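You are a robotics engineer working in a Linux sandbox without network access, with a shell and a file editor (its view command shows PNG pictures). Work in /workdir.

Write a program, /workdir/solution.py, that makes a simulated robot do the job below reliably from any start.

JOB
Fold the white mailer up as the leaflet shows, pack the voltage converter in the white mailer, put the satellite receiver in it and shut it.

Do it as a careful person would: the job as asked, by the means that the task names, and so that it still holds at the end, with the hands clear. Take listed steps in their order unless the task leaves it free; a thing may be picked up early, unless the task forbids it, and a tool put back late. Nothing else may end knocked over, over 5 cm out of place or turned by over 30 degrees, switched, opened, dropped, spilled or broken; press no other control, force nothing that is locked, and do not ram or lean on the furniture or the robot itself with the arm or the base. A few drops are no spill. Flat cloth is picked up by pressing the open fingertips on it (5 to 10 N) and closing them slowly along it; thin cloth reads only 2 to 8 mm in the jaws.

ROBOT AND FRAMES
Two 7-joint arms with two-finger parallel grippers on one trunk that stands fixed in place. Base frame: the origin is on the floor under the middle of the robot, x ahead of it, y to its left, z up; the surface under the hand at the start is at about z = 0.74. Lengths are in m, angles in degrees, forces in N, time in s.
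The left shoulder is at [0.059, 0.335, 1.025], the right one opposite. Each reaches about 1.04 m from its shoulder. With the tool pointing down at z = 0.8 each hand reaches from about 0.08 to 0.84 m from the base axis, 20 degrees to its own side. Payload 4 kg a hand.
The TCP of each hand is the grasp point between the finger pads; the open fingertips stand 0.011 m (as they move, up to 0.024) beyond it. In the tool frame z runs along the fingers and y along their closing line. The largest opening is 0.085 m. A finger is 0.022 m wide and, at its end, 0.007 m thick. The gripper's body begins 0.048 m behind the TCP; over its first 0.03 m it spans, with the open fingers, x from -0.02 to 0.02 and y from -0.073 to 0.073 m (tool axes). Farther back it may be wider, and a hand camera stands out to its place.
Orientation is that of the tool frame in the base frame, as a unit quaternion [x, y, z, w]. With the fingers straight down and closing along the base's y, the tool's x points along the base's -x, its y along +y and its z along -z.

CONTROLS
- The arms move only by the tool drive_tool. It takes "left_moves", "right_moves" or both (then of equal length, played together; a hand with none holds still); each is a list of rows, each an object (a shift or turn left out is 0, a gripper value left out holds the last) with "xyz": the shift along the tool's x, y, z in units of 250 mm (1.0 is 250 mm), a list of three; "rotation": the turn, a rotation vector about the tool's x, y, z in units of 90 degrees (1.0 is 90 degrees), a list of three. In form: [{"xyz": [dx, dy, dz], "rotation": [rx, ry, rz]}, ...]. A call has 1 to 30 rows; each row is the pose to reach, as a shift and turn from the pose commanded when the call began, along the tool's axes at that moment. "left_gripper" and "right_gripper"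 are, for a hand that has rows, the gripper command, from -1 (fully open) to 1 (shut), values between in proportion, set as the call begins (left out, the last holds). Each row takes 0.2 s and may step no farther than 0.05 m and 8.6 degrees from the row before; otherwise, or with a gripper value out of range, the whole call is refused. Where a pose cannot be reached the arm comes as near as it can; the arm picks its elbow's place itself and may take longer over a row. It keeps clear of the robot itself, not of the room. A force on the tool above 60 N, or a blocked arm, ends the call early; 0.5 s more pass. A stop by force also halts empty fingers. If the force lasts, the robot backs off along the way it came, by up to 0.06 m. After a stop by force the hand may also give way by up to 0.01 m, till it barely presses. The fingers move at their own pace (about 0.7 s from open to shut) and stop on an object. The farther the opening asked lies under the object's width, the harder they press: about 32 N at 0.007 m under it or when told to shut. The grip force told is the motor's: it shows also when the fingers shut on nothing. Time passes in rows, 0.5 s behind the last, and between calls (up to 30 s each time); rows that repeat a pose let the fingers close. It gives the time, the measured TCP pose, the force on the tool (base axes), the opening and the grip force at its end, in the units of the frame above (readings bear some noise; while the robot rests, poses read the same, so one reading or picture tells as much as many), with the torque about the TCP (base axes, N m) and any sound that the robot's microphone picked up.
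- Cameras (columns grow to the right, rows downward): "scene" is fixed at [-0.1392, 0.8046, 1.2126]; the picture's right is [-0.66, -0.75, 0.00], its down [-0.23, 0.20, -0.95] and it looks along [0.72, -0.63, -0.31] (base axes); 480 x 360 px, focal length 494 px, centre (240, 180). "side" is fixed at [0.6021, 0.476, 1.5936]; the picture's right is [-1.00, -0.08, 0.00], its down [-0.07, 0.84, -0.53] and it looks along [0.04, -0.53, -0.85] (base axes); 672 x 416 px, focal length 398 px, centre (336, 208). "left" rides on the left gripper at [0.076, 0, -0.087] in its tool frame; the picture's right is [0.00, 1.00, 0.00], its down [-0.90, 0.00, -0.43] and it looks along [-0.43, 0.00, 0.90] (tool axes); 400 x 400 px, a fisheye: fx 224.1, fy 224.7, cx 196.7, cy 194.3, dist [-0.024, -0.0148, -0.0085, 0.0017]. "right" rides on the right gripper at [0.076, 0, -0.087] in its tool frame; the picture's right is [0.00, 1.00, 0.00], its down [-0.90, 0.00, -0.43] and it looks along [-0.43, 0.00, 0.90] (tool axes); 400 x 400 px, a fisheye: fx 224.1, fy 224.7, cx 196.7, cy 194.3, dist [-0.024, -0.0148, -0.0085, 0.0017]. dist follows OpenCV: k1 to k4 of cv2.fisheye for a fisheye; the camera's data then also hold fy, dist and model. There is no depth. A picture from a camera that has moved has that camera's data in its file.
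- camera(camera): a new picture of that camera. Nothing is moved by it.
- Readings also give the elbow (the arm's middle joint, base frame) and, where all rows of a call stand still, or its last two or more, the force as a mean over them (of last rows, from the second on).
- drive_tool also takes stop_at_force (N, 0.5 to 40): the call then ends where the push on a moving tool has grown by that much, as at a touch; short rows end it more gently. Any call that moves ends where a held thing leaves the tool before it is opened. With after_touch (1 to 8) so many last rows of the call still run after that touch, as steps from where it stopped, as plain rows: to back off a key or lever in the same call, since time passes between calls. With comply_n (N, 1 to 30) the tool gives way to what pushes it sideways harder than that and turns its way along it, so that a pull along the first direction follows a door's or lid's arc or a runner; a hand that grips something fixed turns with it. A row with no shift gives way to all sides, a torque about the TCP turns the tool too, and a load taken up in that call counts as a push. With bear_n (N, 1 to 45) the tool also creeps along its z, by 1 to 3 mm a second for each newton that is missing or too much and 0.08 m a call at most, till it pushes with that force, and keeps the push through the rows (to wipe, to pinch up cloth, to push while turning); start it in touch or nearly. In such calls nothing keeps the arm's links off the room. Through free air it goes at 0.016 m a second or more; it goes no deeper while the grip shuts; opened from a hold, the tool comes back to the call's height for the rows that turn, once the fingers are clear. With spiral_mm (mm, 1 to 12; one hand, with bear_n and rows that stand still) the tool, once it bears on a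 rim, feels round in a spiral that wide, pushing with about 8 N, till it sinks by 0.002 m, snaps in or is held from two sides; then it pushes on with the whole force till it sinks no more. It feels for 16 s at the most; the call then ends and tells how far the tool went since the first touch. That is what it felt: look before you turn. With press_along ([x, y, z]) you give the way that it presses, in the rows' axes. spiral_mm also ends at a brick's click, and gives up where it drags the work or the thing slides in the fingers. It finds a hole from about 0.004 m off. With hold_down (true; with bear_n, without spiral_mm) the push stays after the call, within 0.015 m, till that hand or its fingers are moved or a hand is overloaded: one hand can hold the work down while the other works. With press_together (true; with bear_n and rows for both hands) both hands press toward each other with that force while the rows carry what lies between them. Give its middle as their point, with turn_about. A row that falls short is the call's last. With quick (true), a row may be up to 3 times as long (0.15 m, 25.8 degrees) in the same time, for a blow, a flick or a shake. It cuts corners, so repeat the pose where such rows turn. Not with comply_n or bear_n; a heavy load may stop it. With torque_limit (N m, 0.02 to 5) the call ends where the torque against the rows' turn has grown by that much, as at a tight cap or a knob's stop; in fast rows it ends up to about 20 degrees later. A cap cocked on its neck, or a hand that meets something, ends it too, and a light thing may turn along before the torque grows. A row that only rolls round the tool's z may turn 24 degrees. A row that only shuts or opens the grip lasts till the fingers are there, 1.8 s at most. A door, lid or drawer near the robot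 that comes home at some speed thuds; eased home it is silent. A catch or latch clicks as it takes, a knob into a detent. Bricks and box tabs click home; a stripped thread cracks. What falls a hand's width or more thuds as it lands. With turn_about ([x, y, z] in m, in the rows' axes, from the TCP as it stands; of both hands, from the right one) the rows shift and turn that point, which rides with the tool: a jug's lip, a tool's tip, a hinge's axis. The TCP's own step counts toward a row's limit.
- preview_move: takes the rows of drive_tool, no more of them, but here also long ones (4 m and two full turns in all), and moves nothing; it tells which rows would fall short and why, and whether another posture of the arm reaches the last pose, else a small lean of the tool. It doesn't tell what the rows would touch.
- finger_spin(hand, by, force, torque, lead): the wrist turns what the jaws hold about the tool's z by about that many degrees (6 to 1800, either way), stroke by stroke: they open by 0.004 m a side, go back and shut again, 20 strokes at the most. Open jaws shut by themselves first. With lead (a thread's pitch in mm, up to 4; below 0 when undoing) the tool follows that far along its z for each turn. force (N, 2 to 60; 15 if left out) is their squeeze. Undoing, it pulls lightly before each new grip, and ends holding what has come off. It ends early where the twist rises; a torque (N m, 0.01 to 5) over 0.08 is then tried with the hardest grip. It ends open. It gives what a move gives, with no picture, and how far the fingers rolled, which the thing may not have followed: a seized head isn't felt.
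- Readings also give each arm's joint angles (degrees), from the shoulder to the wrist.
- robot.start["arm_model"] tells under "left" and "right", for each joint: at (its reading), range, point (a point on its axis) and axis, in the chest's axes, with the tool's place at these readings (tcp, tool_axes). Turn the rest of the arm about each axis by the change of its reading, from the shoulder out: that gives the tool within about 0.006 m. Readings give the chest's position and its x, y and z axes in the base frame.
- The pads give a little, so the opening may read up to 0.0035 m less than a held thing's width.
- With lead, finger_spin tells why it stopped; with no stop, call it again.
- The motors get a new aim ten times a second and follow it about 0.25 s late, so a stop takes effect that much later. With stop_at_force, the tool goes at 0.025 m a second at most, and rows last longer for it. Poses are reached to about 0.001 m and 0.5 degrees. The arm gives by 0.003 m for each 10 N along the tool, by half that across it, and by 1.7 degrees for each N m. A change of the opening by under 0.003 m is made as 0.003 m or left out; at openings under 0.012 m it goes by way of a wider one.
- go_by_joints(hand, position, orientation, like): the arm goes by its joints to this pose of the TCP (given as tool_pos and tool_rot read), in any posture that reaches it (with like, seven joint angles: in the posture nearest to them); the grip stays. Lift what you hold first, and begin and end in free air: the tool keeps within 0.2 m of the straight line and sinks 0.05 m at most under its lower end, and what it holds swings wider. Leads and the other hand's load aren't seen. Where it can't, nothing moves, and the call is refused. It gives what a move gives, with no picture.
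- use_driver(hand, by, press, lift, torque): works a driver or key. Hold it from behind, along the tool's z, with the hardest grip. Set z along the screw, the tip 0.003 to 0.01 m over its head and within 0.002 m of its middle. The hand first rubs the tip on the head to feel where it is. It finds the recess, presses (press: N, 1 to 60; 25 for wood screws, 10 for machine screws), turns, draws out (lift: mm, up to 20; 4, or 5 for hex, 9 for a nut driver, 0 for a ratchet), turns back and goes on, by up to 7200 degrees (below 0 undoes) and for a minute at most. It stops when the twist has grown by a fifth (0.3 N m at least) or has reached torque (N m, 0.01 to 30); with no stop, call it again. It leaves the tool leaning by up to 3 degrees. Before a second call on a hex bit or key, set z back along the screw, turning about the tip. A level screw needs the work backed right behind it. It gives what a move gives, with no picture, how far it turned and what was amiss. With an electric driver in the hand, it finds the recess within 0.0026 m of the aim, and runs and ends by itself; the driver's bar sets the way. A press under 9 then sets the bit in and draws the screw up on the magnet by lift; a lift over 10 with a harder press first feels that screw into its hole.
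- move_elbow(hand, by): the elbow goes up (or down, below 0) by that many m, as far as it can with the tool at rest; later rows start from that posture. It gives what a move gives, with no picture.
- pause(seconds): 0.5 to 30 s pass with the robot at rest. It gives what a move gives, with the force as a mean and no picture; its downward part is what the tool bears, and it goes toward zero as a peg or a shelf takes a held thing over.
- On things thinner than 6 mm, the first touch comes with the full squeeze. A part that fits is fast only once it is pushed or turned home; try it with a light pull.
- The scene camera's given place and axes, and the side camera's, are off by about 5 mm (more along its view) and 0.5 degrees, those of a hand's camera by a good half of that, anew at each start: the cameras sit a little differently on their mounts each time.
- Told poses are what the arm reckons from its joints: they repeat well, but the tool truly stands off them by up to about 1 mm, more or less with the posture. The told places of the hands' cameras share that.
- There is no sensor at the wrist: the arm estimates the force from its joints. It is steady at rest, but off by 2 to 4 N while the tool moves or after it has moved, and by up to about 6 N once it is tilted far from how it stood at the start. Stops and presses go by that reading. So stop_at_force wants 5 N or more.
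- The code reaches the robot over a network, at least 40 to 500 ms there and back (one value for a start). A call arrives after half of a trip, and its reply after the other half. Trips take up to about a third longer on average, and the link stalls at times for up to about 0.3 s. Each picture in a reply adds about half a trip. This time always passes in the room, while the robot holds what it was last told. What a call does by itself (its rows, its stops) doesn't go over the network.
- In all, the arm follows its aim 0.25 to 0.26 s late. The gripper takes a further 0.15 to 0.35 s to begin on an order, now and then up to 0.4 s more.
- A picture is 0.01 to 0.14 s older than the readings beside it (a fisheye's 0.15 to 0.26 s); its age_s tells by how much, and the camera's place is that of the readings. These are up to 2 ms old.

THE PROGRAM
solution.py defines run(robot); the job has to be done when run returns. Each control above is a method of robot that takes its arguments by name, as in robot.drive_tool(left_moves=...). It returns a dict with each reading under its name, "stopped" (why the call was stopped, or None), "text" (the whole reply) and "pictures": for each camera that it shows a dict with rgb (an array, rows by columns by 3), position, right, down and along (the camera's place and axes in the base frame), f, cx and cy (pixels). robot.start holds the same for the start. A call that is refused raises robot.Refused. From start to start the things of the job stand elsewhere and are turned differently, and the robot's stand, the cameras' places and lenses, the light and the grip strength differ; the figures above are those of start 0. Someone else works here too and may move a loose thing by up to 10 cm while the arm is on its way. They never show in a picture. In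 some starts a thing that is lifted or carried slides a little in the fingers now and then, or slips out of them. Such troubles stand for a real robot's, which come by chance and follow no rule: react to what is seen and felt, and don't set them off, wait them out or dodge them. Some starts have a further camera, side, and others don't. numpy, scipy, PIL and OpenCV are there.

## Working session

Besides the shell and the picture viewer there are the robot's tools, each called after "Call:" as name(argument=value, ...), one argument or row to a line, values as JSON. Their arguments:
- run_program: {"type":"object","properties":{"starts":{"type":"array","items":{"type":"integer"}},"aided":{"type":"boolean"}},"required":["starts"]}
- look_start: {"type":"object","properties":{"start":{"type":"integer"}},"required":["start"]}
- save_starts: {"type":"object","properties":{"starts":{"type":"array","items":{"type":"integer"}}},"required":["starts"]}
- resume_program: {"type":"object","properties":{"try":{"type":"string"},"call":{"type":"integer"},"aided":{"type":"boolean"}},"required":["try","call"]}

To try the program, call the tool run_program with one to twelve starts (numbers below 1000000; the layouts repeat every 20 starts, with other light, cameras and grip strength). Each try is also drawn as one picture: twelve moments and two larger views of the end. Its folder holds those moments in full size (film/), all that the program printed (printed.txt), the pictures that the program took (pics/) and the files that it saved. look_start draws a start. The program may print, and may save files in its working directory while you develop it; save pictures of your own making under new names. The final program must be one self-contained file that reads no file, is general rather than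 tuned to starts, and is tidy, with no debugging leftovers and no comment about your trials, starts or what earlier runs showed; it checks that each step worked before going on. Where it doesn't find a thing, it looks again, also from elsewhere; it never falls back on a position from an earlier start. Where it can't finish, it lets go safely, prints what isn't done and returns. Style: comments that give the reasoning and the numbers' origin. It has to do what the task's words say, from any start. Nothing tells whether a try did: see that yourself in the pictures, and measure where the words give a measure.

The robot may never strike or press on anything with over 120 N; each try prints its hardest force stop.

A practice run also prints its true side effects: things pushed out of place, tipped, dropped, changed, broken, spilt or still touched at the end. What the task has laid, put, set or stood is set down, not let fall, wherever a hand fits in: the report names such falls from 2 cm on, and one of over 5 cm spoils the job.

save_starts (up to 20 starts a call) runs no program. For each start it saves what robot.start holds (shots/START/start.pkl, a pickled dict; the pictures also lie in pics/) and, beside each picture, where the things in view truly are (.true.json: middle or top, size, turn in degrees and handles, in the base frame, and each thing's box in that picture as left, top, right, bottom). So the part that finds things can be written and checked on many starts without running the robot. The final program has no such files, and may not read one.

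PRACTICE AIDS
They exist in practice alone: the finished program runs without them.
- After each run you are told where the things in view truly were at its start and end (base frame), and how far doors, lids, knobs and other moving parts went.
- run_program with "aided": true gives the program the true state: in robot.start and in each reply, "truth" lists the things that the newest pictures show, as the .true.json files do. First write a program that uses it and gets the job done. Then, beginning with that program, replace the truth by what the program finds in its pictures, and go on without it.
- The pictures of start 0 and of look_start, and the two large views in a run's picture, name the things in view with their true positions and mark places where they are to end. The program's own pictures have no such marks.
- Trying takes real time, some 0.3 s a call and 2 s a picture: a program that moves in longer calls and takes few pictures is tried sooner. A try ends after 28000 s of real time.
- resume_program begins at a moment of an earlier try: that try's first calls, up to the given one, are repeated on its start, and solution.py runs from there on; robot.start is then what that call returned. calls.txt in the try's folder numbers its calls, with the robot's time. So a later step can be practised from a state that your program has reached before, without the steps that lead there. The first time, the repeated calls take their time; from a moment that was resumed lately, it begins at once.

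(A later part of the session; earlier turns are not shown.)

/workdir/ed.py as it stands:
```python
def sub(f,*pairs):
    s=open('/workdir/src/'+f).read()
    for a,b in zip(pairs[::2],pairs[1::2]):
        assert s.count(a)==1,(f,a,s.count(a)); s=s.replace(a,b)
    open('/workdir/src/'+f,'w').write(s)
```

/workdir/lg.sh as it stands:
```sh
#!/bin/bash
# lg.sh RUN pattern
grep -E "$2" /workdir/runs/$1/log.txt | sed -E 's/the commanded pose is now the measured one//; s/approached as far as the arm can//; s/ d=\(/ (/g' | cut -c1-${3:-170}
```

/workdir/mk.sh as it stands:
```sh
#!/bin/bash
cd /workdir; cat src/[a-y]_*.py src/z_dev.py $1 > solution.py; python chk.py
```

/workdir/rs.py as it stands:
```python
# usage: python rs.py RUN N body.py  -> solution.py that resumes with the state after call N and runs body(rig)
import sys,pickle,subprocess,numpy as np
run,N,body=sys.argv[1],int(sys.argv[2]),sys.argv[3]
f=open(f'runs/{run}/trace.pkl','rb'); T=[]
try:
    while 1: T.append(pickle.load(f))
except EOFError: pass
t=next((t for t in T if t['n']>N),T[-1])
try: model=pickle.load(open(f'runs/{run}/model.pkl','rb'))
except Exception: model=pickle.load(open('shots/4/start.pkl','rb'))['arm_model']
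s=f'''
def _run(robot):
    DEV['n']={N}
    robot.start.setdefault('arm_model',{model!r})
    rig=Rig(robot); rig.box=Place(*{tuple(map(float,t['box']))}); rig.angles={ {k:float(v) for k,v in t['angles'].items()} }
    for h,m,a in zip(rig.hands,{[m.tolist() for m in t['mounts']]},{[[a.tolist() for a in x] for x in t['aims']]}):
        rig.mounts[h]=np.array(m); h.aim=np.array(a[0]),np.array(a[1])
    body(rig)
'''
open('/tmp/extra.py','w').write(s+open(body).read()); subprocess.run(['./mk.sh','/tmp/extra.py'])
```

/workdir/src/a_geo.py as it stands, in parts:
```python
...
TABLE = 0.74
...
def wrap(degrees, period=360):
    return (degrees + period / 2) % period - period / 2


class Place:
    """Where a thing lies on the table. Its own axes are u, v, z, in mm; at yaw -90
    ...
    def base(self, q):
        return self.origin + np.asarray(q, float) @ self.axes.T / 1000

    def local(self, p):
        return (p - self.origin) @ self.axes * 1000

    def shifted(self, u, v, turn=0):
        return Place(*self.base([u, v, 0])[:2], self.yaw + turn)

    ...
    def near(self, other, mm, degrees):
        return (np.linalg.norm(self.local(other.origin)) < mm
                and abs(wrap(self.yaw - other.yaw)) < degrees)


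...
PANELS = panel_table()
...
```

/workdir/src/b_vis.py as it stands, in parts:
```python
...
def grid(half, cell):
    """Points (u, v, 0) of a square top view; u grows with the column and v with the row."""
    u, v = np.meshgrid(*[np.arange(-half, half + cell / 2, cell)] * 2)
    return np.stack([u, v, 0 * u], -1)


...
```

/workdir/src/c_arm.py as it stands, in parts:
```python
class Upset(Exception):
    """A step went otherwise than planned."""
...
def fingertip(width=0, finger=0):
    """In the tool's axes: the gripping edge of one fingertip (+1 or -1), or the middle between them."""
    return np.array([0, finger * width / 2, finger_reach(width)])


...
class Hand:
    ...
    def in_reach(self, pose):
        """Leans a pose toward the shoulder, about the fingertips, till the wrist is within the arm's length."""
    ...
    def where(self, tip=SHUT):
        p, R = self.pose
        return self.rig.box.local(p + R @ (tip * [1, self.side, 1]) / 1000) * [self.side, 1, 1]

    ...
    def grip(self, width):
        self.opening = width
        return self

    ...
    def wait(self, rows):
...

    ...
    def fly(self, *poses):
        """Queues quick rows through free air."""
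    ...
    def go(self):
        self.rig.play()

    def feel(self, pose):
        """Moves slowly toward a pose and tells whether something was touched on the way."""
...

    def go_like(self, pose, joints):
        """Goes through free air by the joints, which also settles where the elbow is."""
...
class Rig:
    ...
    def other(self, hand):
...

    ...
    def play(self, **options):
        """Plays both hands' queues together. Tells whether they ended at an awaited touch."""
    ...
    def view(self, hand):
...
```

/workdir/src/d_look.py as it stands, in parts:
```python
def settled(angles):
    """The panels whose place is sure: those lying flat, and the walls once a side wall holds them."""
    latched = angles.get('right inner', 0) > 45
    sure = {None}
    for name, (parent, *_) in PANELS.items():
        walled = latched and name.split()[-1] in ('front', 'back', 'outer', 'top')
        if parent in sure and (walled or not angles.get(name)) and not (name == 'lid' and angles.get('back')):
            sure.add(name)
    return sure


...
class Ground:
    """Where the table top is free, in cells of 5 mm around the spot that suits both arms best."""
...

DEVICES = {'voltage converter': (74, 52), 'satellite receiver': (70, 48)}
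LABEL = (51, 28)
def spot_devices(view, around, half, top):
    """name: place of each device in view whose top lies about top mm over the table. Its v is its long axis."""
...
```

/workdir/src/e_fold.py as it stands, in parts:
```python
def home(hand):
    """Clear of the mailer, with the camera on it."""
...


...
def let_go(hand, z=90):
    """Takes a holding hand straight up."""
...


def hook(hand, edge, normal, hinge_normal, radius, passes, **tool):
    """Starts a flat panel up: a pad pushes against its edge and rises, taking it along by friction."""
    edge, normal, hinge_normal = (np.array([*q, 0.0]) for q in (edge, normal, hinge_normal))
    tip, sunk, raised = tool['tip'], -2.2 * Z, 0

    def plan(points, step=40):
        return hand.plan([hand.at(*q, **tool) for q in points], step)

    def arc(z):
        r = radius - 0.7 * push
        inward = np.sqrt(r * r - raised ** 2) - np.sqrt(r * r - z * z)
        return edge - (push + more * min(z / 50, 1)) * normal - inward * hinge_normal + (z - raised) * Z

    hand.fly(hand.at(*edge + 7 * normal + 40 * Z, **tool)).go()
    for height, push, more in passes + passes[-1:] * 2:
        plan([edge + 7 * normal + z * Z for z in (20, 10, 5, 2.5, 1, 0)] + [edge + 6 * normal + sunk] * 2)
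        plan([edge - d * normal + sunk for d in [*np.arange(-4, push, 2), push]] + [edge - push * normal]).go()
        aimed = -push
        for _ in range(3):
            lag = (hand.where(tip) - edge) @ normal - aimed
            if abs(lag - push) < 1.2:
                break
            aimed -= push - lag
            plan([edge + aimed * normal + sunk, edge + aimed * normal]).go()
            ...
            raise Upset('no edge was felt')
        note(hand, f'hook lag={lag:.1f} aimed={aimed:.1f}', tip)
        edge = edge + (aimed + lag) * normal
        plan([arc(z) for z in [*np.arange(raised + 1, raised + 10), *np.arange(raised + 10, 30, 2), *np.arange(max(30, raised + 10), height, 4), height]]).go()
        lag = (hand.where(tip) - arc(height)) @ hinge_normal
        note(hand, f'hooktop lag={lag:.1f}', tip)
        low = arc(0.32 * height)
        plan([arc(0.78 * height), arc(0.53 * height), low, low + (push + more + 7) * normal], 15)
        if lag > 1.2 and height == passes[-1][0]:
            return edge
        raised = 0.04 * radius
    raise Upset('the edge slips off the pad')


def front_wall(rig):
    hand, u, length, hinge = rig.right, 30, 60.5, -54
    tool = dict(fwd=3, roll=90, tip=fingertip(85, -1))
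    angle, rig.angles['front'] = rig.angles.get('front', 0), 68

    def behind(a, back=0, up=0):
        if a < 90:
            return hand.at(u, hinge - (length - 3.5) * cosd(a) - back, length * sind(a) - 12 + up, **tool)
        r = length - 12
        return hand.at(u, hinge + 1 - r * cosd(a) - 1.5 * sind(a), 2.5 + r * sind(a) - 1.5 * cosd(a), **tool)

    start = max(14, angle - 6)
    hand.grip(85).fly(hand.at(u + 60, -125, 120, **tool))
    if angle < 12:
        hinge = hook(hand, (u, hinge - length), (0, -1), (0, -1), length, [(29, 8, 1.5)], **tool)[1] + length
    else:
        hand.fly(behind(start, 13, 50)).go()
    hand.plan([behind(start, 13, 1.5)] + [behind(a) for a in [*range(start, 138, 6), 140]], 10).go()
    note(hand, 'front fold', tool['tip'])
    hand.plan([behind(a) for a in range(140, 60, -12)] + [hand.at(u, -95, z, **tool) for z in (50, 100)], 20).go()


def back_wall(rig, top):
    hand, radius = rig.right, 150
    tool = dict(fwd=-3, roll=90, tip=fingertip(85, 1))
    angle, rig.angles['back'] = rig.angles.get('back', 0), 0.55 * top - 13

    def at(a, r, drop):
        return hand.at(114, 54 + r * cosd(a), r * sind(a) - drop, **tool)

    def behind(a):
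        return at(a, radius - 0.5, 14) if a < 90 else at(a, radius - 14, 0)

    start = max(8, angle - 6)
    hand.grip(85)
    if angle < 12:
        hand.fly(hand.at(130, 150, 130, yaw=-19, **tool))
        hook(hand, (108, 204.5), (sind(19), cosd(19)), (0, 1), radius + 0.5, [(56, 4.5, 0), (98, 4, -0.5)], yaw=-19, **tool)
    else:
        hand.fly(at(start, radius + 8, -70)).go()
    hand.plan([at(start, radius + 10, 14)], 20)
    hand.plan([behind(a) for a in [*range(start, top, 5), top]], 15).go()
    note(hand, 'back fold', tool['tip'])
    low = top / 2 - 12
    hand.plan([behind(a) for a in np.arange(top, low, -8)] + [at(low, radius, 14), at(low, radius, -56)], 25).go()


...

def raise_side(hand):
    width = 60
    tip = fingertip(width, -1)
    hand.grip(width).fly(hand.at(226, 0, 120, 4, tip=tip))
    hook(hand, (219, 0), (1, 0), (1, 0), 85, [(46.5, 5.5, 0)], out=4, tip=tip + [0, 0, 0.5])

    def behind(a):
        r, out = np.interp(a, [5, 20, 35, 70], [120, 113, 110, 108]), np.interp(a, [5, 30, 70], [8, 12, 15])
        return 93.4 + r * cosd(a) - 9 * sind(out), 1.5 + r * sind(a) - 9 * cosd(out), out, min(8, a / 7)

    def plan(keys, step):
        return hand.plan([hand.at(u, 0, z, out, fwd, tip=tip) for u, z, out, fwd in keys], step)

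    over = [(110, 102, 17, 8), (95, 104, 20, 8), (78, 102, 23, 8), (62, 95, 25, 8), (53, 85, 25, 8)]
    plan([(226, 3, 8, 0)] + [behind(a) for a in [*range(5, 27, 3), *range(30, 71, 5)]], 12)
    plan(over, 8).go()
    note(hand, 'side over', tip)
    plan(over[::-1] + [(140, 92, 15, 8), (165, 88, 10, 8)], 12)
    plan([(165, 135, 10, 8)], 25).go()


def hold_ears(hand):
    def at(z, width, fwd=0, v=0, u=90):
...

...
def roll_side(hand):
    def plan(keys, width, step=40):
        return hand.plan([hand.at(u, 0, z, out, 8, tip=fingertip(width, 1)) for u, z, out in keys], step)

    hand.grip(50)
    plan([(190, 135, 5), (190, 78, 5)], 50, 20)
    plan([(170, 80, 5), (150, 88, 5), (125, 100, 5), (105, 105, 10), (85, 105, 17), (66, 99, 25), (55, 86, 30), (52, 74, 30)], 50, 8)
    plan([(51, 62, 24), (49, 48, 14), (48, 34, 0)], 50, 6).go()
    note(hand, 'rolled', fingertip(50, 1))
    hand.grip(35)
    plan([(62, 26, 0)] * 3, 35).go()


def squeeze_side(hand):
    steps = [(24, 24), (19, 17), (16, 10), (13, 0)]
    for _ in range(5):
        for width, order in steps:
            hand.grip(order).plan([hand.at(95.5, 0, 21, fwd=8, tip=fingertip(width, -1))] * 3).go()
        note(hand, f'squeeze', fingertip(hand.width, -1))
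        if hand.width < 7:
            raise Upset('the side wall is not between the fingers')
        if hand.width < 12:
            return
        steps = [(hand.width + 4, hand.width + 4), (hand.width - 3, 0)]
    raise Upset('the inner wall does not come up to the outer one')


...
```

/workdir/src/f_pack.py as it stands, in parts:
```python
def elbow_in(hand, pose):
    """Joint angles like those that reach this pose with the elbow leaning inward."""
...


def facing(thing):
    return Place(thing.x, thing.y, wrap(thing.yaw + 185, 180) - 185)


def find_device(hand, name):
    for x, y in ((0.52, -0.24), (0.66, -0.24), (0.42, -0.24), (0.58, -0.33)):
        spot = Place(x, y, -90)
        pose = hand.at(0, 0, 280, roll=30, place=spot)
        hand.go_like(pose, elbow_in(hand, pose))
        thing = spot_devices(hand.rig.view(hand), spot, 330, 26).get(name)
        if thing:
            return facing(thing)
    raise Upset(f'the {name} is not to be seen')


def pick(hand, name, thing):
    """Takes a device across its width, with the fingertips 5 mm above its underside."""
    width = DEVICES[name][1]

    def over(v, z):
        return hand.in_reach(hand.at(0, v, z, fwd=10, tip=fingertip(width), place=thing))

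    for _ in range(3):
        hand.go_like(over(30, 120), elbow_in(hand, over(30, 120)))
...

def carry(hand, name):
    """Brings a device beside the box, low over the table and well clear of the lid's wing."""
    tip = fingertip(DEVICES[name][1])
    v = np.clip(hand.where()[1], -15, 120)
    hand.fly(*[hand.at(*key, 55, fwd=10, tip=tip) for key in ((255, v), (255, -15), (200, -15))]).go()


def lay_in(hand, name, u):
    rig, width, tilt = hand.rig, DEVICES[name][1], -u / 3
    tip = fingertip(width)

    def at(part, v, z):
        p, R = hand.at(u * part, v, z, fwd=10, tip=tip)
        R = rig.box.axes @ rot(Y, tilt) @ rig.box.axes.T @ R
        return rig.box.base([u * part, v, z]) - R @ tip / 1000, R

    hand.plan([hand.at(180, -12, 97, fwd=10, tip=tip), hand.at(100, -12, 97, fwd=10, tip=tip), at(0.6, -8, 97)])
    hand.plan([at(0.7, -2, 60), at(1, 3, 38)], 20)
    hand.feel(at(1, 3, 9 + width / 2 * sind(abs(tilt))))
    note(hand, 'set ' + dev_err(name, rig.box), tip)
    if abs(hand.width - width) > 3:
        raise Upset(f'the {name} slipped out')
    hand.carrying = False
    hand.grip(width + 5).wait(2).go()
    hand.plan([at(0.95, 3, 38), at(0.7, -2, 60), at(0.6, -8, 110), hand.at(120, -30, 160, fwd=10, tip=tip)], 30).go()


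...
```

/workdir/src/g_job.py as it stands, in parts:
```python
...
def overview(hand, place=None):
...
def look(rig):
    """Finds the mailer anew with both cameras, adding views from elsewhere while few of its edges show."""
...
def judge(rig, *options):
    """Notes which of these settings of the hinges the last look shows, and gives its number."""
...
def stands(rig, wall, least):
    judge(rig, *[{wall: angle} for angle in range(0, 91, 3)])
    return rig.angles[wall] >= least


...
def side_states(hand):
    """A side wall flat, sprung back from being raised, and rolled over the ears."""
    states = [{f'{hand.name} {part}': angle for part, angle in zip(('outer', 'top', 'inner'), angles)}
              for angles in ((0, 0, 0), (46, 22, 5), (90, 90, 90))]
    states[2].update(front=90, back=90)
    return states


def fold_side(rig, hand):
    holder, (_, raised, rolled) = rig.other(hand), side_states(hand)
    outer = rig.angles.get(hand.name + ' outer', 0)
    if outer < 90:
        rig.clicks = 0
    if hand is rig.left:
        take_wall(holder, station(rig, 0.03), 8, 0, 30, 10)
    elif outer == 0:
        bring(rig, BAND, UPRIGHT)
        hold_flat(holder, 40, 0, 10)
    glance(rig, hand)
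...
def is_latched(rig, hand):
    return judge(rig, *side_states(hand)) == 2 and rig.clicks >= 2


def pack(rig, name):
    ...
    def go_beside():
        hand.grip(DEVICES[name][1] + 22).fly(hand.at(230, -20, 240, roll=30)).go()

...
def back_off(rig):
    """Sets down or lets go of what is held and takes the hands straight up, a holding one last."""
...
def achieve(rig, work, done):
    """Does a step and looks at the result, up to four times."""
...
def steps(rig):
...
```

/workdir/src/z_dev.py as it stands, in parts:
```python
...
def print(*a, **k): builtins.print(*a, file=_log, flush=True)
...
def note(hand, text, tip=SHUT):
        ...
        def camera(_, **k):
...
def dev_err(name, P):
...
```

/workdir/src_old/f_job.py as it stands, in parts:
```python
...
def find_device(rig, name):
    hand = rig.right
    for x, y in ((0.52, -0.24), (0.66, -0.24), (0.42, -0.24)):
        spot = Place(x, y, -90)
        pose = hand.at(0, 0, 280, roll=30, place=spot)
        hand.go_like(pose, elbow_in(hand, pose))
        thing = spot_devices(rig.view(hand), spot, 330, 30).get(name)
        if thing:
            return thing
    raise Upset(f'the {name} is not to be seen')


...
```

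View /workdir/v/a.png

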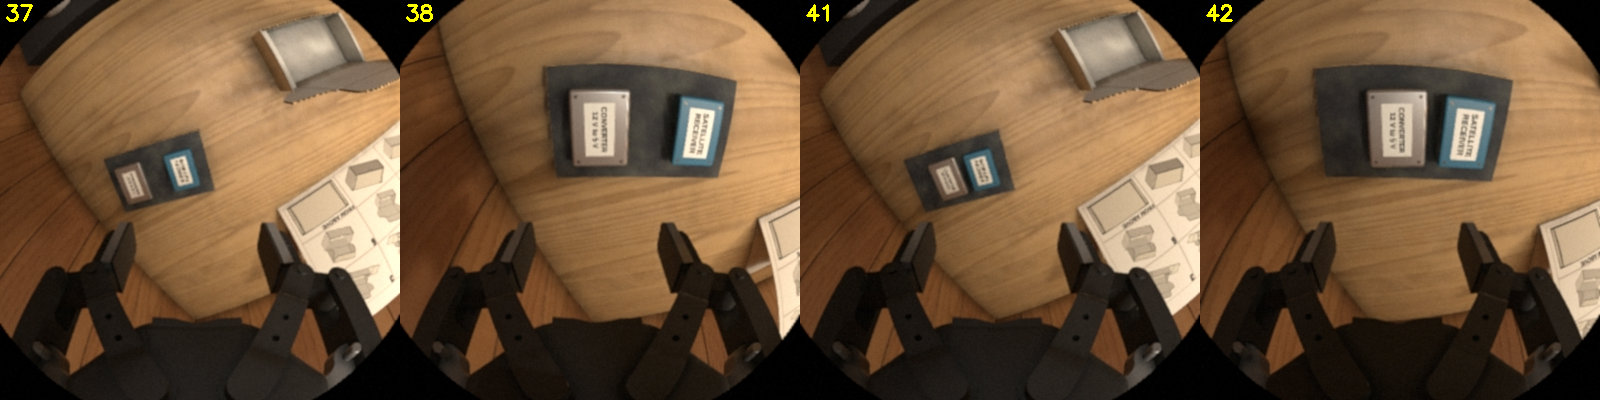

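```bash
cd /workdir; for r in runs/07[01]_start*; do grep -E 'tucked' $r/log.txt | sed -E "s|^|${r#runs/} |; s/ d=\(/ (/" | cut -c1-150; done; ./lg.sh 071_start49 'hook|UPSET|back fold|judge|== ' 150 | sed -n '5,26p'; ./lg.sh 071_start40 'hook|UPSET' 150 | sed -n '7,16p'
```

```text
070_start43 [282/59] 572s tucked R(-0.5,-22.1,75.7) F(-0,0,5) w41.6 o-0 (0.4,1.4,0.2) L=67 TF=116
070_start49 [293/59] 563s tucked R(6.1,-20.0,86.8) F(3,2,19) w43.9 o3 (0.8,6.9,1.7) L=58 TF=106
070_start51 [289/59] 585s tucked R(-0.1,-21.7,75.8) F(-1,-0,-0) w41.5 o0 (1.5,1.6,-0.1) L=67 TF=115
070_start52 [278/59] 572s tucked R(-1.1,-21.7,75.1) F(-0,1,4) w41.1 o2 (-1.3,1.4,-0.1) L=68 TF=116
070_start54 [291/65] 674s tucked R(-0.9,-21.7,75.3) F(-2,0,3) w41.2 o0 (-1.5,-0.5,0.3) L=67 TF=120
070_start55 [277/59] 573s tucked R(-0.7,-22.3,76.5) F(-3,-1,4) w41.4 o2 (-0.2,0.1,0.1) L=65 TF=119
070_start56 [290/64] 596s tucked R(-0.9,-22.5,75.4) F(-0,-1,3) w41.1 o0 (-0.3,2.3,-0.2) L=68 TF=114
071_start41 [313/61] 662s tucked R(-0.4,-22.3,75.9) F(-1,2,4) w41.5 o-0 (0.5,1.3,-0.3) L=67 TF=115
071_start44 [289/55] 552s tucked R(-0.4,-22.0,75.8) F(-2,2,4) w41.6 o-0 (0.9,0.8,-0.1) L=67 BW=91 TF=116
071_start45 [320/65] 577s tucked R(-0.1,-22.2,76.0) F(-3,1,3) w41.1 o1 (0.5,-0.1,-0.0) L=66 TF=118
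071_start47 [297/59] 588s tucked R(-1.0,-21.7,76.2) F(-2,-1,4) w41.1 o0 (-0.9,0.3,-0.0) BW=91 L=66 TF=118
071_start49 [362/68] 697s tucked R(-2.2,-25.0,87.8) F(1,-9,25) w43.9 o2 (0.8,3.4,0.6) BW=91 L=59 TF=103
071_start49 [373/72] 720s tucked R(0.1,-24.7,74.1) F(-1,-4,2) w40.8 o1 (-1.2,2.1,0.7) L=75 TF=107
071_start50 [290/53] 552s tucked R(-0.4,-22.1,75.5) F(-1,4,6) w41.1 o-1 (0.3,1.1,0.1) L=67 TF=116
071_start56 [313/64] 637s tucked R(-0.3,-21.7,75.9) F(-0,0,1) w41.1 o0 (-1.0,1.8,0.1) L=67 TF=116
[30/10] 45s hooktop lag=-0.1 R(30.2,-95.6,29.1) F(-0,-1,-0) w85.2 o43 (1.0,4.3,0.6) 
[32/10] 51s hook lag=7.9 aimed=-10.6 R(28.5,-110.1,-0.1) F(1,-11,3) w85.5 o42 (1.0,4.3,0.6) 
[33/10] 55s hooktop lag=9.4 R(30.3,-102.3,24.0) F(1,-13,-1) w85.5 o42 (1.2,6.3,1.4) FW=23
[39/12] 71s judge {'front': 66} 84 (-0.4,-0.7,-0.2) 
[39/12] 71s == raise the back wall (-0.4,-0.7,-0.2) 
[59/17] 98s hook lag=4.4 aimed=-6.7 R(107.3,202.3,1.2) F(2,9,-1) w85.2 o43 (-0.3,-0.9,-0.2) 
[60/17] 104s hooktop lag=2.6 R(107.7,189.7,57.4) F(-0,6,0) w85.5 o43 (-0.2,-0.9,-0.3) BW=14 RLW=6 L=13
[61/17] 109s hook lag=4.0 aimed=-4.0 R(107.6,202.2,1.5) F(-1,8,-1) w85.2 o43 (-0.1,-0.9,-0.3) BW=0 RLW=1 L=0
[63/17] 117s hooktop lag=-1.8 R(104.9,160.2,91.4) F(-0,-0,0) w85.2 o43 (0.2,-0.8,-0.4) L=5
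[64/17] 122s hook lag=3.1 aimed=-4.0 R(107.2,201.3,2.3) F(0,6,0) w85.5 o43 (0.2,-0.8,-0.3) 
[66/17] 130s hooktop lag=0.0 R(107.4,161.1,91.6) F(1,2,-1) w85.2 o43 (0.5,-0.7,-0.3) BW=27 RLW=9 L=22
[67/17] 134s hook lag=3.8 aimed=-4.0 R(107.4,201.0,2.5) F(1,8,1) w85.5 o43 (0.6,-0.8,-0.4) BW=1 RLW=0 L=7
[69/17] 142s hooktop lag=-0.6 R(106.4,160.3,91.6) F(2,1,-0) w85.2 o43 (0.7,-0.8,-0.4) BW=30 RLW=9 L=20
[69/17] 142s UPSET the edge slips off the pad (0.7,-0.8,-0.4) 
[82/23] 158s judge {'back': 3} 1159 (-0.5,-0.3,-0.3) tilt7
[90/24] 172s hook lag=4.2 aimed=-6.8 R(107.8,201.8,0.5) F(0,6,0) w85.5 o44 (0.0,-0.6,-0.1) BW=0
[91/24] 178s hooktop lag=1.2 R(108.0,187.9,54.4) F(1,2,-0) w85.2 o44 (0.1,-0.6,-0.1) BW=16 RLW=4 L=13
[92/24] 182s hook lag=4.1 aimed=-4.0 R(108.3,201.7,0.1) F(-0,5,1) w85.2 o44 (0.0,-0.6,-0.1) BW=0 RLW=-0 L=5
[94/24] 190s hooktop lag=1.1 R(108.6,162.8,90.4) F(2,2,-2) w85.2 o44 (0.2,-0.5,-0.2) BW=29 RLW=8 L=20
[95/24] 195s hook lag=4.1 aimed=-4.0 R(108.6,201.7,0.4) F(-0,3,1) w85.2 o44 (0.1,-0.5,-0.2) BW=0 RLW=0 L=5
[97/24] 203s hooktop lag=1.2 R(108.2,163.0,90.7) F(2,1,-1) w85.2 o43 (0.2,-0.5,-0.2) BW=29 RLW=8 L=20
[98/24] 210s back fold R(115.4,30.8,133.3) F(0,1,-1) w85.2 o43 (0.2,-0.3,-0.1) BW=89
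[129/33] 238s hook lag=5.4 aimed=-7.1 R(217.3,0.6,-0.9) F(10,0,1) w61.6 o44 (-1.2,0.7,-0.1) 
[130/33] 244s hooktop lag=1.0 R(198.2,0.3,47.5) F(3,0,3) w61.2 o44 (-1.2,0.7,-0.1) RWT=29 RIW=16
[132/33] 249s hook lag=5.2 aimed=-7.9 R(214.6,0.3,-0.4) F(9,-1,3) w62.0 o44 (-1.2,0.8,-0.2) RWT=11 RIW=3
[133/33] 255s hooktop lag=-0.2 R(194.3,0.2,43.8) F(3,-1,1) w60.8 o44 (-1.3,0.8,-0.2) ROW=9 RWT=28 RIW=14
[134/33] 259s hook lag=5.0 aimed=-5.5 R(214.0,0.3,-0.2) F(8,-1,2) w62.0 o44 (-1.2,0.9,-0.1) ROW=-0 RWT=12 RIW=4
[135/33] 264s hooktop lag=-0.0 R(194.0,0.5,43.5) F(1,-2,0) w60.8 o44 (-1.3,0.8,-0.2) ROW=10 RWT=27 RIW=14
[135/33] 264s UPSET the edge slips off the pad (-1.3,0.8,-0.2) 
[149/36] 286s hook lag=5.3 aimed=-7.8 R(216.5,0.6,-0.6) F(7,-1,1) w61.6 o42 (-0.6,1.3,0.0) 
[150/36] 292s hooktop lag=0.2 R(196.6,0.6,47.5) F(1,-2,2) w60.8 o42 (-0.6,1.3,-0.2) ROW=10 RWT=26 RIW=12
[151/36] 296s hook lag=4.3 aimed=-5.5 R(215.3,0.6,-0.3) F(9,-0,1) w61.6 o42 (-0.5,1.4,-0.1) ROW=-0 RWT=12 RIW=3
```

```bash
cd /workdir; cat > /tmp/e1.py <<'E'
from ed import sub
sub('d_look.py',
"""    latched = angles.get('right inner', 0) > 45
    sure = {None}
    for name, (parent, *_) in PANELS.items():
        walled = latched and name.split()[-1] in ('front', 'back', 'outer', 'top')
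""","""    sure = {None}
    for name, (parent, *_) in PANELS.items():
        walled = angles.get(name) == 90 and name.split()[-1] in ('front', 'back', 'outer', 'top')
""")
sub('e_fold.py',
"""    for height, push, more in passes + passes[-1:] * 2:
""","""    for height, push, more in passes + passes[-1:] * repeats:
""",
"def hook(hand, edge, normal, hinge_normal, radius, passes, **tool):","def hook(hand, edge, normal, hinge_normal, radius, passes, repeats, **tool):",
"""        if lag > 1.2 and height == passes[-1][0]:
            return edge
        raised = 0.04 * radius
    raise Upset('the edge slips off the pad')
""","""        if lag > 1.2 and height == passes[-1][0]:
            break
        raised = 0.04 * radius
    return edge
""",
"[(29, 8, 1.5)], **tool)","[(29, 8, 1.5)], 2, **tool)",
"[(56, 4.5, 0), (98, 4, -0.5)], yaw","[(56, 4.5, 0), (98, 4, -0.5)], 1, yaw",
"[(46.5, 5.5, 0)], out=4","[(46.5, 5.5, 0)], 0, out=4",
"""    hand.grip(50)
    plan([(190, 135, 5), (190, 78, 5)], 50, 20)
    plan([(170, 80, 5), (150, 88, 5), (125, 100, 5), (105, 105, 10), (85, 105, 17), (66, 99, 25), (55, 86, 30), (52, 74, 30)], 50, 8)
    plan([(51, 62, 24),""","""    hand.grip(50)
    if hand.rig.angles[hand.name + ' inner'] < 20:
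        plan([(190, 135, 5), (190, 78, 5)], 50, 20)
        plan([(170, 80, 5), (150, 88, 5), (125, 100, 5), (105, 105, 10), (85, 105, 17), (66, 99, 25), (55, 86, 30)], 50, 8)
    else:
        plan([(160, 135, 5), (140, 95, 20)], 50, 20)
        plan([(112, 74, 30), (75, 72, 30)], 50, 8)
    plan([(52, 74, 30), (51, 62, 24),""",
"    for _ in range(5):\n        for width, order in steps:","    for _ in range(12):\n        for width, order in steps:",
)
sub('g_job.py',
"range(0, 91, 3)])\n    return rig.angles[wall]","range(0, 88, 3)])\n    return rig.angles[wall]",
'''    """A side wall flat, sprung back from being raised, and rolled over the ears."""
    states = [{f'{hand.name} {part}': angle for part, angle in zip(('outer', 'top', 'inner'), angles)}
              for angles in ((0, 0, 0), (46, 22, 5), (90, 90, 90))]
    states[2].update(front=90, back=90)
    return states
''','''    """A side wall flat; sprung back from being raised, rolled, or squeezed a little or fully; and locked."""
    states = [{f'{hand.name} {part}': angle for part, angle in zip(('outer', 'top', 'inner'), angles)}
              for angles in ((0, 0, 0), (46, 22, 5), (46, 48, 9), (48, 48, 36), (50, 52, 59), (90, 90, 90))]
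    if hand.name == 'right':
        for state, walls in zip(states, (58, 58, 66, 66, 66, 90)):
            state.update(front=walls, back=walls)
    return states
''',
"""    holder, (_, raised, rolled) = rig.other(hand), side_states(hand)
""","""    holder, (flat, raised, *_, locked) = rig.other(hand), side_states(hand)
""",
"""        raise_side(hand)
    if hand is rig.right:
        if outer == 0:
            let_go(holder, 110)
            look(rig)
        hold_ears(holder)
        hand.fly(hand.at(190, 0, 170, 5, 8)).go()
    rig.angles.update(rolled)
    if outer < 90:
        roll_side(hand)
    else:
""","""        raise_side(hand)
        if hand is rig.right:
            let_go(holder, 110)
            look(rig)
        else:
            hand.fly(home(hand)).go()
            rig.views = [rig.view(hand)]
        if judge(rig, flat, raised) == 0:
            raise Upset('the side wall stayed flat')
    if hand is rig.right:
        hold_ears(holder)
    hand.fly(hand.at(190, 0, 170, 5, 8)).go()
    if outer < 90:
        roll_side(hand)
        rig.angles.update(locked)
    else:
""",
"""    return judge(rig, *side_states(hand)) == 2 and rig.clicks >= 2
""","""    if judge(rig, *side_states(hand)) < 5:
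        look(rig)
    return judge(rig, *side_states(hand)) == 5 and rig.clicks >= 2
""")
E
python /tmp/e1.py; grep -n "right inner\|'inner'" src/*.py
cat > /tmp/b.py <<'E'
def body(rig):
    rig.angles.update(side_states(rig.right)[-1])
    for h in rig.hands: h.fly(overview(h))
    rig.play()
    v=[rig.view(h) for h in rig.hands]
    rig.ground=Ground(v,rig.box)
    rig.ground.spot=lambda *a: Place(0.483,0.085,-90)
    look(rig)
    print(is_latched(rig,rig.right))
    S=list(steps(rig))
    for s in S[7:9]:
        note(None,'== '+s[0]); achieve(rig,*s[1:])
E
python rs.py 071_start48 158 /tmp/b.py
```

```text
src/a_geo.py:83:                ('inner', side + ' top', [(161, -51), (219, -48)] + tabs + [(219, 48), (161, 51)]),
src/g_job.py:150:    states = [{f'{hand.name} {part}': angle for part, angle in zip(('outer', 'top', 'inner'), angles)}
```

Call:
resume_program(
  try="071_start48",
  call=158,
  aided=true,
)

```text
start 48: the program ran to its end; ended at 441 s after 83 calls; force stops 0; side effects: none; picture: runs/072_start48/film.png
truly, at the start (base frame, m): white mailer middle [0.499, 0.051, 0.741], turned -114.0 degrees; voltage converter middle [0.661, -0.251, 0.761], turned 74.0 degrees; white mailer inside top [0.503, 0.05, 0.743], turned -114.0 degrees; satellite receiver middle [0.57, -0.225, 0.761], turned 74.0 degrees; white mailer left outer wall middle [0.549, 0.165, 0.741], turned to -0.0 degrees (shut 90.0, open 0.0); white mailer left wall top middle [0.563, 0.196, 0.741], turned to 0.0 degrees (shut 90.0, open 0.0); white mailer left front ear middle [0.469, 0.189, 0.741], turned to -0.0 degrees (shut 90.0, open 0.0); white mailer left back ear middle [0.621, 0.122, 0.741], turned to 0.0 degrees (shut 90.0, open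 0.0); white mailer left inner wall middle [0.576, 0.226, 0.741], turned to 0.0 degrees (shut 90.0, open 0.0); white mailer front wall middle [0.422, 0.085, 0.741], turned to 0.0 degrees (shut 90.0, open 0.0); white mailer back wall middle [0.577, 0.017, 0.741], turned to -0.0 degrees (shut 90.0, open 0.0); small work board middle [0.615, -0.238, 0.746], turned 74.0 degrees; white mailer right inner wall middle [0.422, -0.124, 0.741], turned to 0.0 degrees (shut 90.0, open 0.0); white mailer right wall top middle [0.436, -0.093, 0.741], turned to 0.0 degrees (shut 90.0, open 0.0); white mailer left lid wing middle [0.695, 0.079, 0.741], turned to 0.0 degrees (shut 90.0, open 0.0); white mailer right back ear middle [0.53, -0.086, 0.741], turned to 0.0 degrees (shut 90.0, open 0.0)
truly, at the end (base frame, m): white mailer middle [0.482, 0.03, 0.741], turned -90.0 degrees; voltage converter middle [0.661, -0.251, 0.761], turned 74.0 degrees; white mailer inside top [0.486, 0.03, 0.743], turned -90.0 degrees; satellite receiver middle [0.57, -0.225, 0.761], turned 74.0 degrees; white mailer tuck flap middle [0.539, 0.03, 0.934], turned to -0.0 degrees (shut 90.0, open 0.0); white mailer left lid wing middle [0.538, 0.134, 0.855], turned to -0.0 degrees (shut 90.0, open 0.0); white mailer right lid wing middle [0.537, -0.075, 0.855], turned to 1.3 degrees (shut 90.0, open 0.0); white mailer lid middle [0.538, 0.03, 0.855], turned to -0.2 degrees (shut 90.0, open 0.0); white mailer right wall top middle [0.482, -0.06, 0.802], turned to 91.4 degrees (shut 90.0, open 0.0); white mailer left wall top middle [0.482, 0.12, 0.802], turned to 93.0 degrees (shut 90.0, open 0.0); white mailer left back ear middle [0.513, 0.12, 0.771], turned to 89.5 degrees (shut 90.0, open 0.0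); white mailer right back ear middle [0.513, -0.06, 0.771], turned to 89.5 degrees (shut 90.0, open 0.0); white mailer left outer wall middle [0.482, 0.123, 0.772], turned to 89.6 degrees (shut 90.0, open 0.0); white mailer right outer wall middle [0.482, -0.064, 0.772], turned to 89.5 degrees (shut 90.0, open 0.0); white mailer right inner wall middle [0.482, -0.057, 0.772], turned to 87.9 degrees (shut 90.0, open 0.0); white mailer left inner wall middle [0.482, 0.116, 0.772], turned to 86.3 degrees (shut 90.0, open 0.0)
truly, parts that move: white mailer left outer wall turns from 90 (shut) to 0 (open) degrees: -0 at the start, -0.1 to 90.4 on the way, 89.6 at the end; white mailer left wall top turns from 90 (shut) to 0 (open) degrees: 0 at the start, -0.5 to 99.4 on the way, 93 at the end; white mailer left front ear turns from 90 (shut) to 0 (open) degrees: -0 at the start, -0 to 170.5 on the way, 89.5 at the end; white mailer left back ear turns from 90 (shut) to 0 (open) degrees: 0 at the start, -2.1 to 167.8 on the way, 89.5 at the end; white mailer left inner wall turns from 90 (shut) to 0 (open) degrees: 0 at the start, 0 to 109.7 on the way, 86.3 at the end; white mailer front wall turns from 90 (shut) to 0 (open) degrees: 0 at the start, 0 to 133.5 on the way, 89.9 at the end; white mailer back wall turns from 90 (shut) to 0 (open) degrees: -0 at the start, -0 to 95.5 on the way, 89.3 at the end; white mailer right inner wall turns from 90 (shut) to 0 (open) degrees: 0 at the start, 0 to 109.8 on the way, 87.9 at the end
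```

```bash
cd /workdir; ./lg.sh 072_start48 '' 190 | head -70
```

```text
[164/3] 304s look 160 (0.5,0.7,0.8) before (0.7,0.3,0.7) RIW=59 RWT=52 RBE=85 LBE=85 ROW=50 RFE=87 LFE=87 BW=66
[165/3] 305s judge {'right outer': 50, 'right top': 52, 'right inner': 59, 'front': 66, 'back': 66} 174 (0.5,0.7,0.8) 
[167/5] 305s look 141 (0.6,0.9,0.9) before (0.5,0.7,0.8) 
[168/5] 307s judge {'right outer': 50, 'right top': 52, 'right inner': 59, 'front': 66, 'back': 66} 158 (0.6,0.9,0.9) 
False
[168/5] 307s == lock the right side wall (0.6,0.9,0.9) 
[169/6] 307s glance 64 (1.3,-1.4,0.5) before (0.6,0.9,0.9) 
[171/6] 311s ears touch L(90.2,4.5,62.4) F(1,-1,8) w86.1 o0 (0.6,0.8,0.6) FW=70
[172/6] 312s ears L(90.4,1.3,60.1) F(0,-1,5) w58.8 o0 (0.6,0.8,0.6) BW=79 FW=80
[173/6] 314s ears L(90.4,0.7,56.4) F(-1,-1,2) w40.3 o0 (0.6,0.8,0.6) FW=88
[174/6] 315s ears L(87.8,6.4,49.1) F(2,-0,11) w19.9 o0 (0.8,1.9,0.6) LFE=90 BW=87 FW=92
[176/6] 323s rolled R(47.6,0.5,34.2) F(2,1,2) w50.8 o11 (0.5,2.0,0.7) RIW=72 RWT=59 RBE=89 ROW=87
  STOP [178] stopped in row 3 (right hand): the held thing left the tool;  [-2.7, -0.6, 2.4] [1.2, 0.6, 0.5]
[182/6] 332s squeeze R(93.5,-0.2,21.5) F(1,0,2) w9.7 o3 (-0.8,2.0,0.2) RIW=110 RWT=70 LBE=89 ROW=90 FW=89
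[184/6] 337s shut R(89.0,36.7,27.0) F(-1,1,1) w9.7 o1 (-0.5,2.8,0.5) RIW=102 RWT=78 BW=84
  > [185] heard: click, click
[189/6] 345s eased clicks=2 R(90.4,37.7,23.3) F(2,2,0) w9.7 o2 (0.8,2.8,0.5) RIW=87 RWT=94 LBE=84 BW=88 tilt1
  OFF [192] left 6.5 mm 0.4 deg
[195/8] 352s look 365 (1.2,-0.5,0.4) before (0.8,1.8,0.6) LFE=87
[196/8] 354s judge {'right outer': 90, 'right top': 90, 'right inner': 90, 'front': 90, 'back': 90} 18151 (1.2,-0.5,0.4) 
[196/8] 354s judge {'right outer': 90, 'right top': 90, 'right inner': 90, 'front': 90, 'back': 90} 18151 (1.2,-0.5,0.4) 
[196/8] 354s == lock the left side wall (1.2,-0.5,0.4) 
[202/8] 365s pinch R(88.3,-0.0,31.9) F(-1,-2,15) w9.7 o-1 (-1.6,0.1,-0.2) 
[203/9] 365s glance 108 (0.5,1.0,0.3) before (-1.6,0.1,-0.2) 
[206/9] 371s hook lag=5.1 aimed=-7.7 L(216.4,-1.2,-0.9) F(8,-1,-0) w61.9 o16 (2.6,1.0,0.0) 
[207/9] 377s hooktop lag=1.3 L(197.5,-0.9,46.0) F(4,-1,1) w60.9 o15 (3.0,1.0,0.0) LWT=29 LIW=16
[209/9] 385s side over L(51.8,0.3,85.2) F(1,-1,-1) w60.5 o15 (2.7,1.0,0.0) LWT=50 LOW=90
[212/10] 390s judge {'left outer': 46, 'left top': 22, 'left inner': 5} 1153 (2.4,1.1,-0.2) LWT=22 LIW=4
  OFF [213] left 2.4 mm 0.1 deg
[216/10] 403s rolled L(48.4,-0.3,35.7) F(0,-2,0) w50.4 o14 (2.0,1.7,-0.3) LBE=90 LFE=90 LWT=99 LIW=27
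[221/10] 409s squeeze L(96.8,-0.4,21.8) F(-5,-2,-0) w20.8 o11 (-1.0,1.7,-0.3) LWT=88 LIW=76
[223/10] 412s squeeze L(96.9,-0.8,21.6) F(2,-2,0) w18.9 o12 (-1.0,2.0,-0.6) LWT=81 LIW=87
[225/10] 415s squeeze L(96.3,-0.4,21.8) F(3,-3,0) w15.1 o12 (-1.0,1.7,-0.3) LWT=73 LIW=98
[227/10] 418s squeeze L(96.1,-1.2,21.8) F(2,-0,4) w9.2 o11 (-1.0,1.7,-0.3) LWT=70 LIW=110
  > [229] heard: click, click
[229/10] 422s shut L(90.9,36.3,27.4) F(-1,-2,-1) w9.7 o11 (-0.7,1.7,-0.3) LWT=80 LIW=100
[233/10] 429s eased clicks=2 L(90.9,37.0,22.8) F(1,-0,-0) w9.7 o8 (-0.7,1.7,-0.3) LWT=94 LIW=86
[240/12] 439s look 367 (1.3,-1.4,0.6) before (0.3,-1.0,0.0) 
[241/12] 440s judge {'left outer': 90, 'left top': 90, 'left inner': 90} 2454 (1.3,-1.4,0.6) 
[241/12] 440s judge {'left outer': 90, 'left top': 90, 'left inner': 90} 2454 (1.3,-1.4,0.6) 
[241/12] 440s END (1.3,-1.4,0.6) 
```

```bash
cd /workdir; cat > /tmp/e2.py <<'E'
s=open('/workdir/src/f_pack.py').read()
a=s.index('def pick('); b=s.index('def carry(')
new='''def over(hand, place, size, v, z):
    return hand.in_reach(hand.at(0, v, z, fwd=10, tip=fingertip(size), place=place))


def hover(hand, name, thing, turn, size):
    """Opens the hand over a device, following it if it has moved. Gives the devices seen from there."""
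    hand.grip(min(size + 22, 85)).wait(1).go()
    for _ in range(3):
        pose = over(hand, facing(thing, turn), size, 30, 120)
        hand.go_like(pose, elbow_in(hand, pose))
        things = spot_devices(hand.rig.view(hand), thing, 170, 26)
        if name not in things:
            raise Upset(f'the {name} is no longer where it was')
        guess, thing = thing, things[name]
        if facing(thing, turn).near(facing(guess, turn), 25, 20):
            break
    note(None, 'device ' + dev_err(name, thing))
    return things


def crowding(things, name):
    """How far a device must go along its u, so that a finger has 35 mm between it and the other."""
    for other in things.keys() - {name}:
        points = things[name].local(things[other].base(grid(1, 0.1) * [*DEVICES[other], 0] / 2))
        u = points[np.abs(points[..., 1]) < 20, 0]
        gap = np.abs(u).min(initial=np.inf) - DEVICES[name][0] / 2
        if gap < 26:
            return (gap - 35) * np.sign(u.mean())
    return 0


def take(hand, name, place, size):
    """Shuts the fingers across this size of a device, 6 mm above what it lies on. Gives their height."""
    hand.plan([over(hand, place, size, 0, z) for z in (60, 36)], 30)
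    hand.feel(over(hand, place, size, 0, -4))
    ground = min(hand.where(fingertip(hand.width, finger))[2] for finger in (-1, 1)) - 2
    note(hand, f'felt {ground:.1f}', fingertip(hand.width))
    if ground > 18:
        raise Upset(f'a finger came down on the {name}')
    z = max(ground, 0) + 6
    hand.plan([over(hand, place, size, 0, z)], 5).go()
    hand.grip(0).wait(1).go()
    note(hand, 'gripped')
    if abs(hand.width - size) > 3:
        raise Upset(f'the fingers missed the {name}')
    return z


def off_centre(hand, name):
    """How far the held device's middle lies beyond the fingertips, away from the camera."""
    p, R = hand.pose
    x, y, z = p + R @ fingertip(hand.width) / 1000
    tips = Place(x, y, np.degrees(np.arctan2(-R[1, 1], -R[0, 1])))
    thing = spot_devices(hand.rig.view(hand), tips, 90, 1000 * (z - TABLE) + 12).get(name)
    note(None, f'held {thing and tips.local(thing.origin).round(1)} ' + dev_err(name, tips))
    return tips.local(thing.origin)[1] if thing else 0


def pick(hand, name, thing):
    """Takes a device across its width. Where the other leaves no room, first moves it off by its ends."""
    width, length = DEVICES[name]
    things = hover(hand, name, thing, 0, width)
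    away = crowding(things, name)
    if away:
        thing = things[name].shifted(away, 0)
        place = facing(hover(hand, name, things[name], 90, length)[name], 90)
        z = take(hand, name, place, length)
        goal = Place(thing.x, thing.y, place.yaw)
        hand.plan([over(hand, at, length, 0, z + up) for at, up in ((place, 4), (goal, 4), (goal, -1))], 10).go()
        hand.grip(85).wait(2).plan([over(hand, goal, length, 0, 100)], 20).go()
        things = hover(hand, name, thing, 0, width)
    place = facing(things[name])
    take(hand, name, place, width)
    if abs(off_centre(hand, name)) > 10:
        raise Upset(f'the {name} is not held by its middle')
    hand.carrying = True
    hand.plan([over(hand, place, width, 0, 52)], 20).go()


'''
s=s[:a]+new+s[b:]
open('/workdir/src/f_pack.py','w').write(s)
from ed import sub
sub('f_pack.py',
"""def facing(thing):
    return Place(thing.x, thing.y, wrap(thing.yaw + 185, 180) - 185)""",
"""def facing(thing, turn=0):
    return Place(thing.x, thing.y, wrap(thing.yaw + turn + 185, 180) - 185)""",
"            return facing(thing)\n    raise","            return thing\n    raise",
"    tip = fingertip(DEVICES[name][1])\n    v = np.clip","    tip = fingertip(DEVICES[name][0])\n    v = np.clip",
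"""    rig, width, tilt = hand.rig, DEVICES[name][1], -u / 3
    tip = fingertip(width)
""","""    rig, width, tilt = hand.rig, DEVICES[name][0], -u / 3
    tip, off = fingertip(width), off_centre(hand, name)
    if abs(off) > 15:
        raise Upset(f'the {name} has slid in the fingers')
""",
"        return rig.box.base([u * part, v, z]) - R @ tip / 1000, R","        return rig.box.base([u * part, v - off * (abs(off) > 3), z]) - R @ tip / 1000, R")
sub('d_look.py',"{'voltage converter': (74, 52), 'satellite receiver': (70, 48)}","{'voltage converter': (52, 74), 'satellite receiver': (48, 70)}")
sub('g_job.py',"hand.grip(DEVICES[name][1] + 22).fly(hand.at(230","hand.fly(hand.at(230")
E
python /tmp/e2.py; grep -n "DEVICES\[" src/*.py
cat > /tmp/b.py <<'E'
def body(rig):
    class G: spot=lambda *a: Place(rig_x,0.085,-90)
    rig_x=rig.box.x
    rig.ground=G()
    hand=rig.right
    th=spot_devices(rig.view(hand),Place(0.53,-0.38,-90),170,26)['voltage converter']
    hand.plan([over(hand,facing(th),52,0,z) for z in (60,36)],30).go()
    rig.view(hand)
    back_off(rig); look(rig)
    S=list(steps(rig))
    for s in S[9:11]:
        note(None,'== '+s[0]); achieve(rig,*s[1:])
E
python rs.py 071_start46 194 /tmp/b.py
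```

```text
src/f_pack.py:48:        points = things[name].local(things[other].base(grid(1, 0.1) * [*DEVICES[other], 0] / 2))
src/f_pack.py:50:        gap = np.abs(u).min(initial=np.inf) - DEVICES[name][0] / 2
src/f_pack.py:85:    width, length = DEVICES[name]
src/f_pack.py:106:    tip = fingertip(DEVICES[name][0])
src/f_pack.py:112:    rig, width, tilt = hand.rig, DEVICES[name][0], -u / 3
```

```bash
cd /workdir; python - <<'E'
from ed import sub
sub('g_job.py',"hand.fly(hand.at(230, -20, 240","hand.grip(85).fly(hand.at(230, -20, 240")
E
python rs.py 071_start46 194 /tmp/b.py
```

```text
(no output)
```

Call:
resume_program(
  try="071_start46",
  call=194,
  aided=true,
)

```text
start 46: the program ran to its end; ended at 552 s after 70 calls; force stops 0; side effects: none; picture: runs/073_start46/film.png
truly, at the start (base frame, m): white mailer middle [0.382, 0.066, 0.741], turned -80.0 degrees; voltage converter middle [0.53, -0.38, 0.761], turned -14.0 degrees; white mailer inside top [0.386, 0.067, 0.743], turned -80.0 degrees; satellite receiver middle [0.554, -0.289, 0.761], turned -14.0 degrees; small work board middle [0.542, -0.335, 0.746], turned -14.0 degrees; white mailer back wall middle [0.465, 0.081, 0.741], turned to -0.0 degrees (shut 90.0, open 0.0); white mailer lid middle [0.547, 0.095, 0.741], turned to -0.0 degrees (shut 90.0, open 0.0); white mailer left back ear middle [0.444, 0.193, 0.741], turned to 0.0 degrees (shut 90.0, open 0.0); white mailer right back ear middle [0.483, -0.031, 0.741], turned to 0.0 degrees (shut 90.0, open 0.0); white mailer left lid wing middle [0.529, 0.198, 0.741], turned to 0.0 degrees (shut 90.0, open 0.0); white mailer left outer wall middle [0.36, 0.188, 0.741], turned to -0.0 degrees (shut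 90.0, open 0.0); white mailer right lid wing middle [0.565, -0.008, 0.741], turned to 0.0 degrees (shut 90.0, open 0.0); white mailer right outer wall middle [0.403, -0.056, 0.741], turned to -0.0 degrees (shut 90.0, open 0.0); white mailer front wall middle [0.299, 0.052, 0.741], turned to 0.0 degrees (shut 90.0, open 0.0); white mailer left wall top middle [0.354, 0.222, 0.741], turned to 0.0 degrees (shut 90.0, open 0.0); white mailer tuck flap middle [0.625, 0.109, 0.741], turned to -0.0 degrees (shut 90.0, open 0.0)
truly, at the end (base frame, m): white mailer middle [0.457, 0.029, 0.741], turned -90.0 degrees; voltage converter middle [0.462, 0.065, 0.752], turned 0.0 degrees; white mailer inside top [0.461, 0.029, 0.743], turned -90.0 degrees; satellite receiver middle [0.46, -0.008, 0.752], turned 0.0 degrees; white mailer tuck flap middle [0.513, 0.03, 0.934], turned to -0.0 degrees (shut 90.0, open 0.0); white mailer left lid wing middle [0.511, 0.134, 0.855], turned to 0.1 degrees (shut 90.0, open 0.0); white mailer right lid wing middle [0.512, -0.075, 0.855], turned to 1.3 degrees (shut 90.0, open 0.0); white mailer lid middle [0.512, 0.03, 0.855], turned to 0.0 degrees (shut 90.0, open 0.0); white mailer left wall top middle [0.456, 0.119, 0.802], turned to 91.7 degrees (shut 90.0, open 0.0); white mailer right wall top middle [0.457, -0.061, 0.803], turned to 88.6 degrees (shut 90.0, open 0.0); white mailer left back ear middle [0.487, 0.12, 0.771], turned to 89.5 degrees (shut 90.0, open 0.0); white mailer right back ear middle [0.488, -0.061, 0.771], turned to 89.5 degrees (shut 90.0, open 0.0); white mailer left outer wall middle [0.456, 0.123, 0.772], turned to 89.5 degrees (shut 90.0, open 0.0); white mailer left inner wall middle [0.456, 0.116, 0.772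], turned to 87.7 degrees (shut 90.0, open 0.0); white mailer right inner wall middle [0.457, -0.057, 0.773], turned to 90.7 degrees (shut 90.0, open 0.0); white mailer right outer wall middle [0.457, -0.064, 0.772], turned to 89.5 degrees (shut 90.0, open 0.0)
truly, parts that move: white mailer back wall turns from 90 (shut) to 0 (open) degrees: -0 at the start, -0 to 94.5 on the way, 89.5 at the end; white mailer lid turns from 90 (shut) to 0 (open) degrees: -0 at the start, -0 to 14.7 on the way, 0 at the end; white mailer left back ear turns from 90 (shut) to 0 (open) degrees: 0 at the start, -1.9 to 166.8 on the way, 89.5 at the end; white mailer right back ear turns from 90 (shut) to 0 (open) degrees: 0 at the start, -1.1 to 167.8 on the way, 89.5 at the end; white mailer left lid wing turns from 90 (shut) to 0 (open) degrees: 0 at the start, 0 to 0.1 on the way, 0.1 at the end; white mailer left outer wall turns from 90 (shut) to 0 (open) degrees: -0 at the start, -0 to 90.4 on the way, 89.5 at the end; white mailer right lid wing turns from 90 (shut) to 0 (open) degrees: 0 at the start, 0 to 9.3 on the way, 1.3 at the end; white mailer right outer wall turns from 90 (shut) to 0 (open) degrees: -0 at the start, -0 to 100.1 on the way, 89.5 at the end
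```

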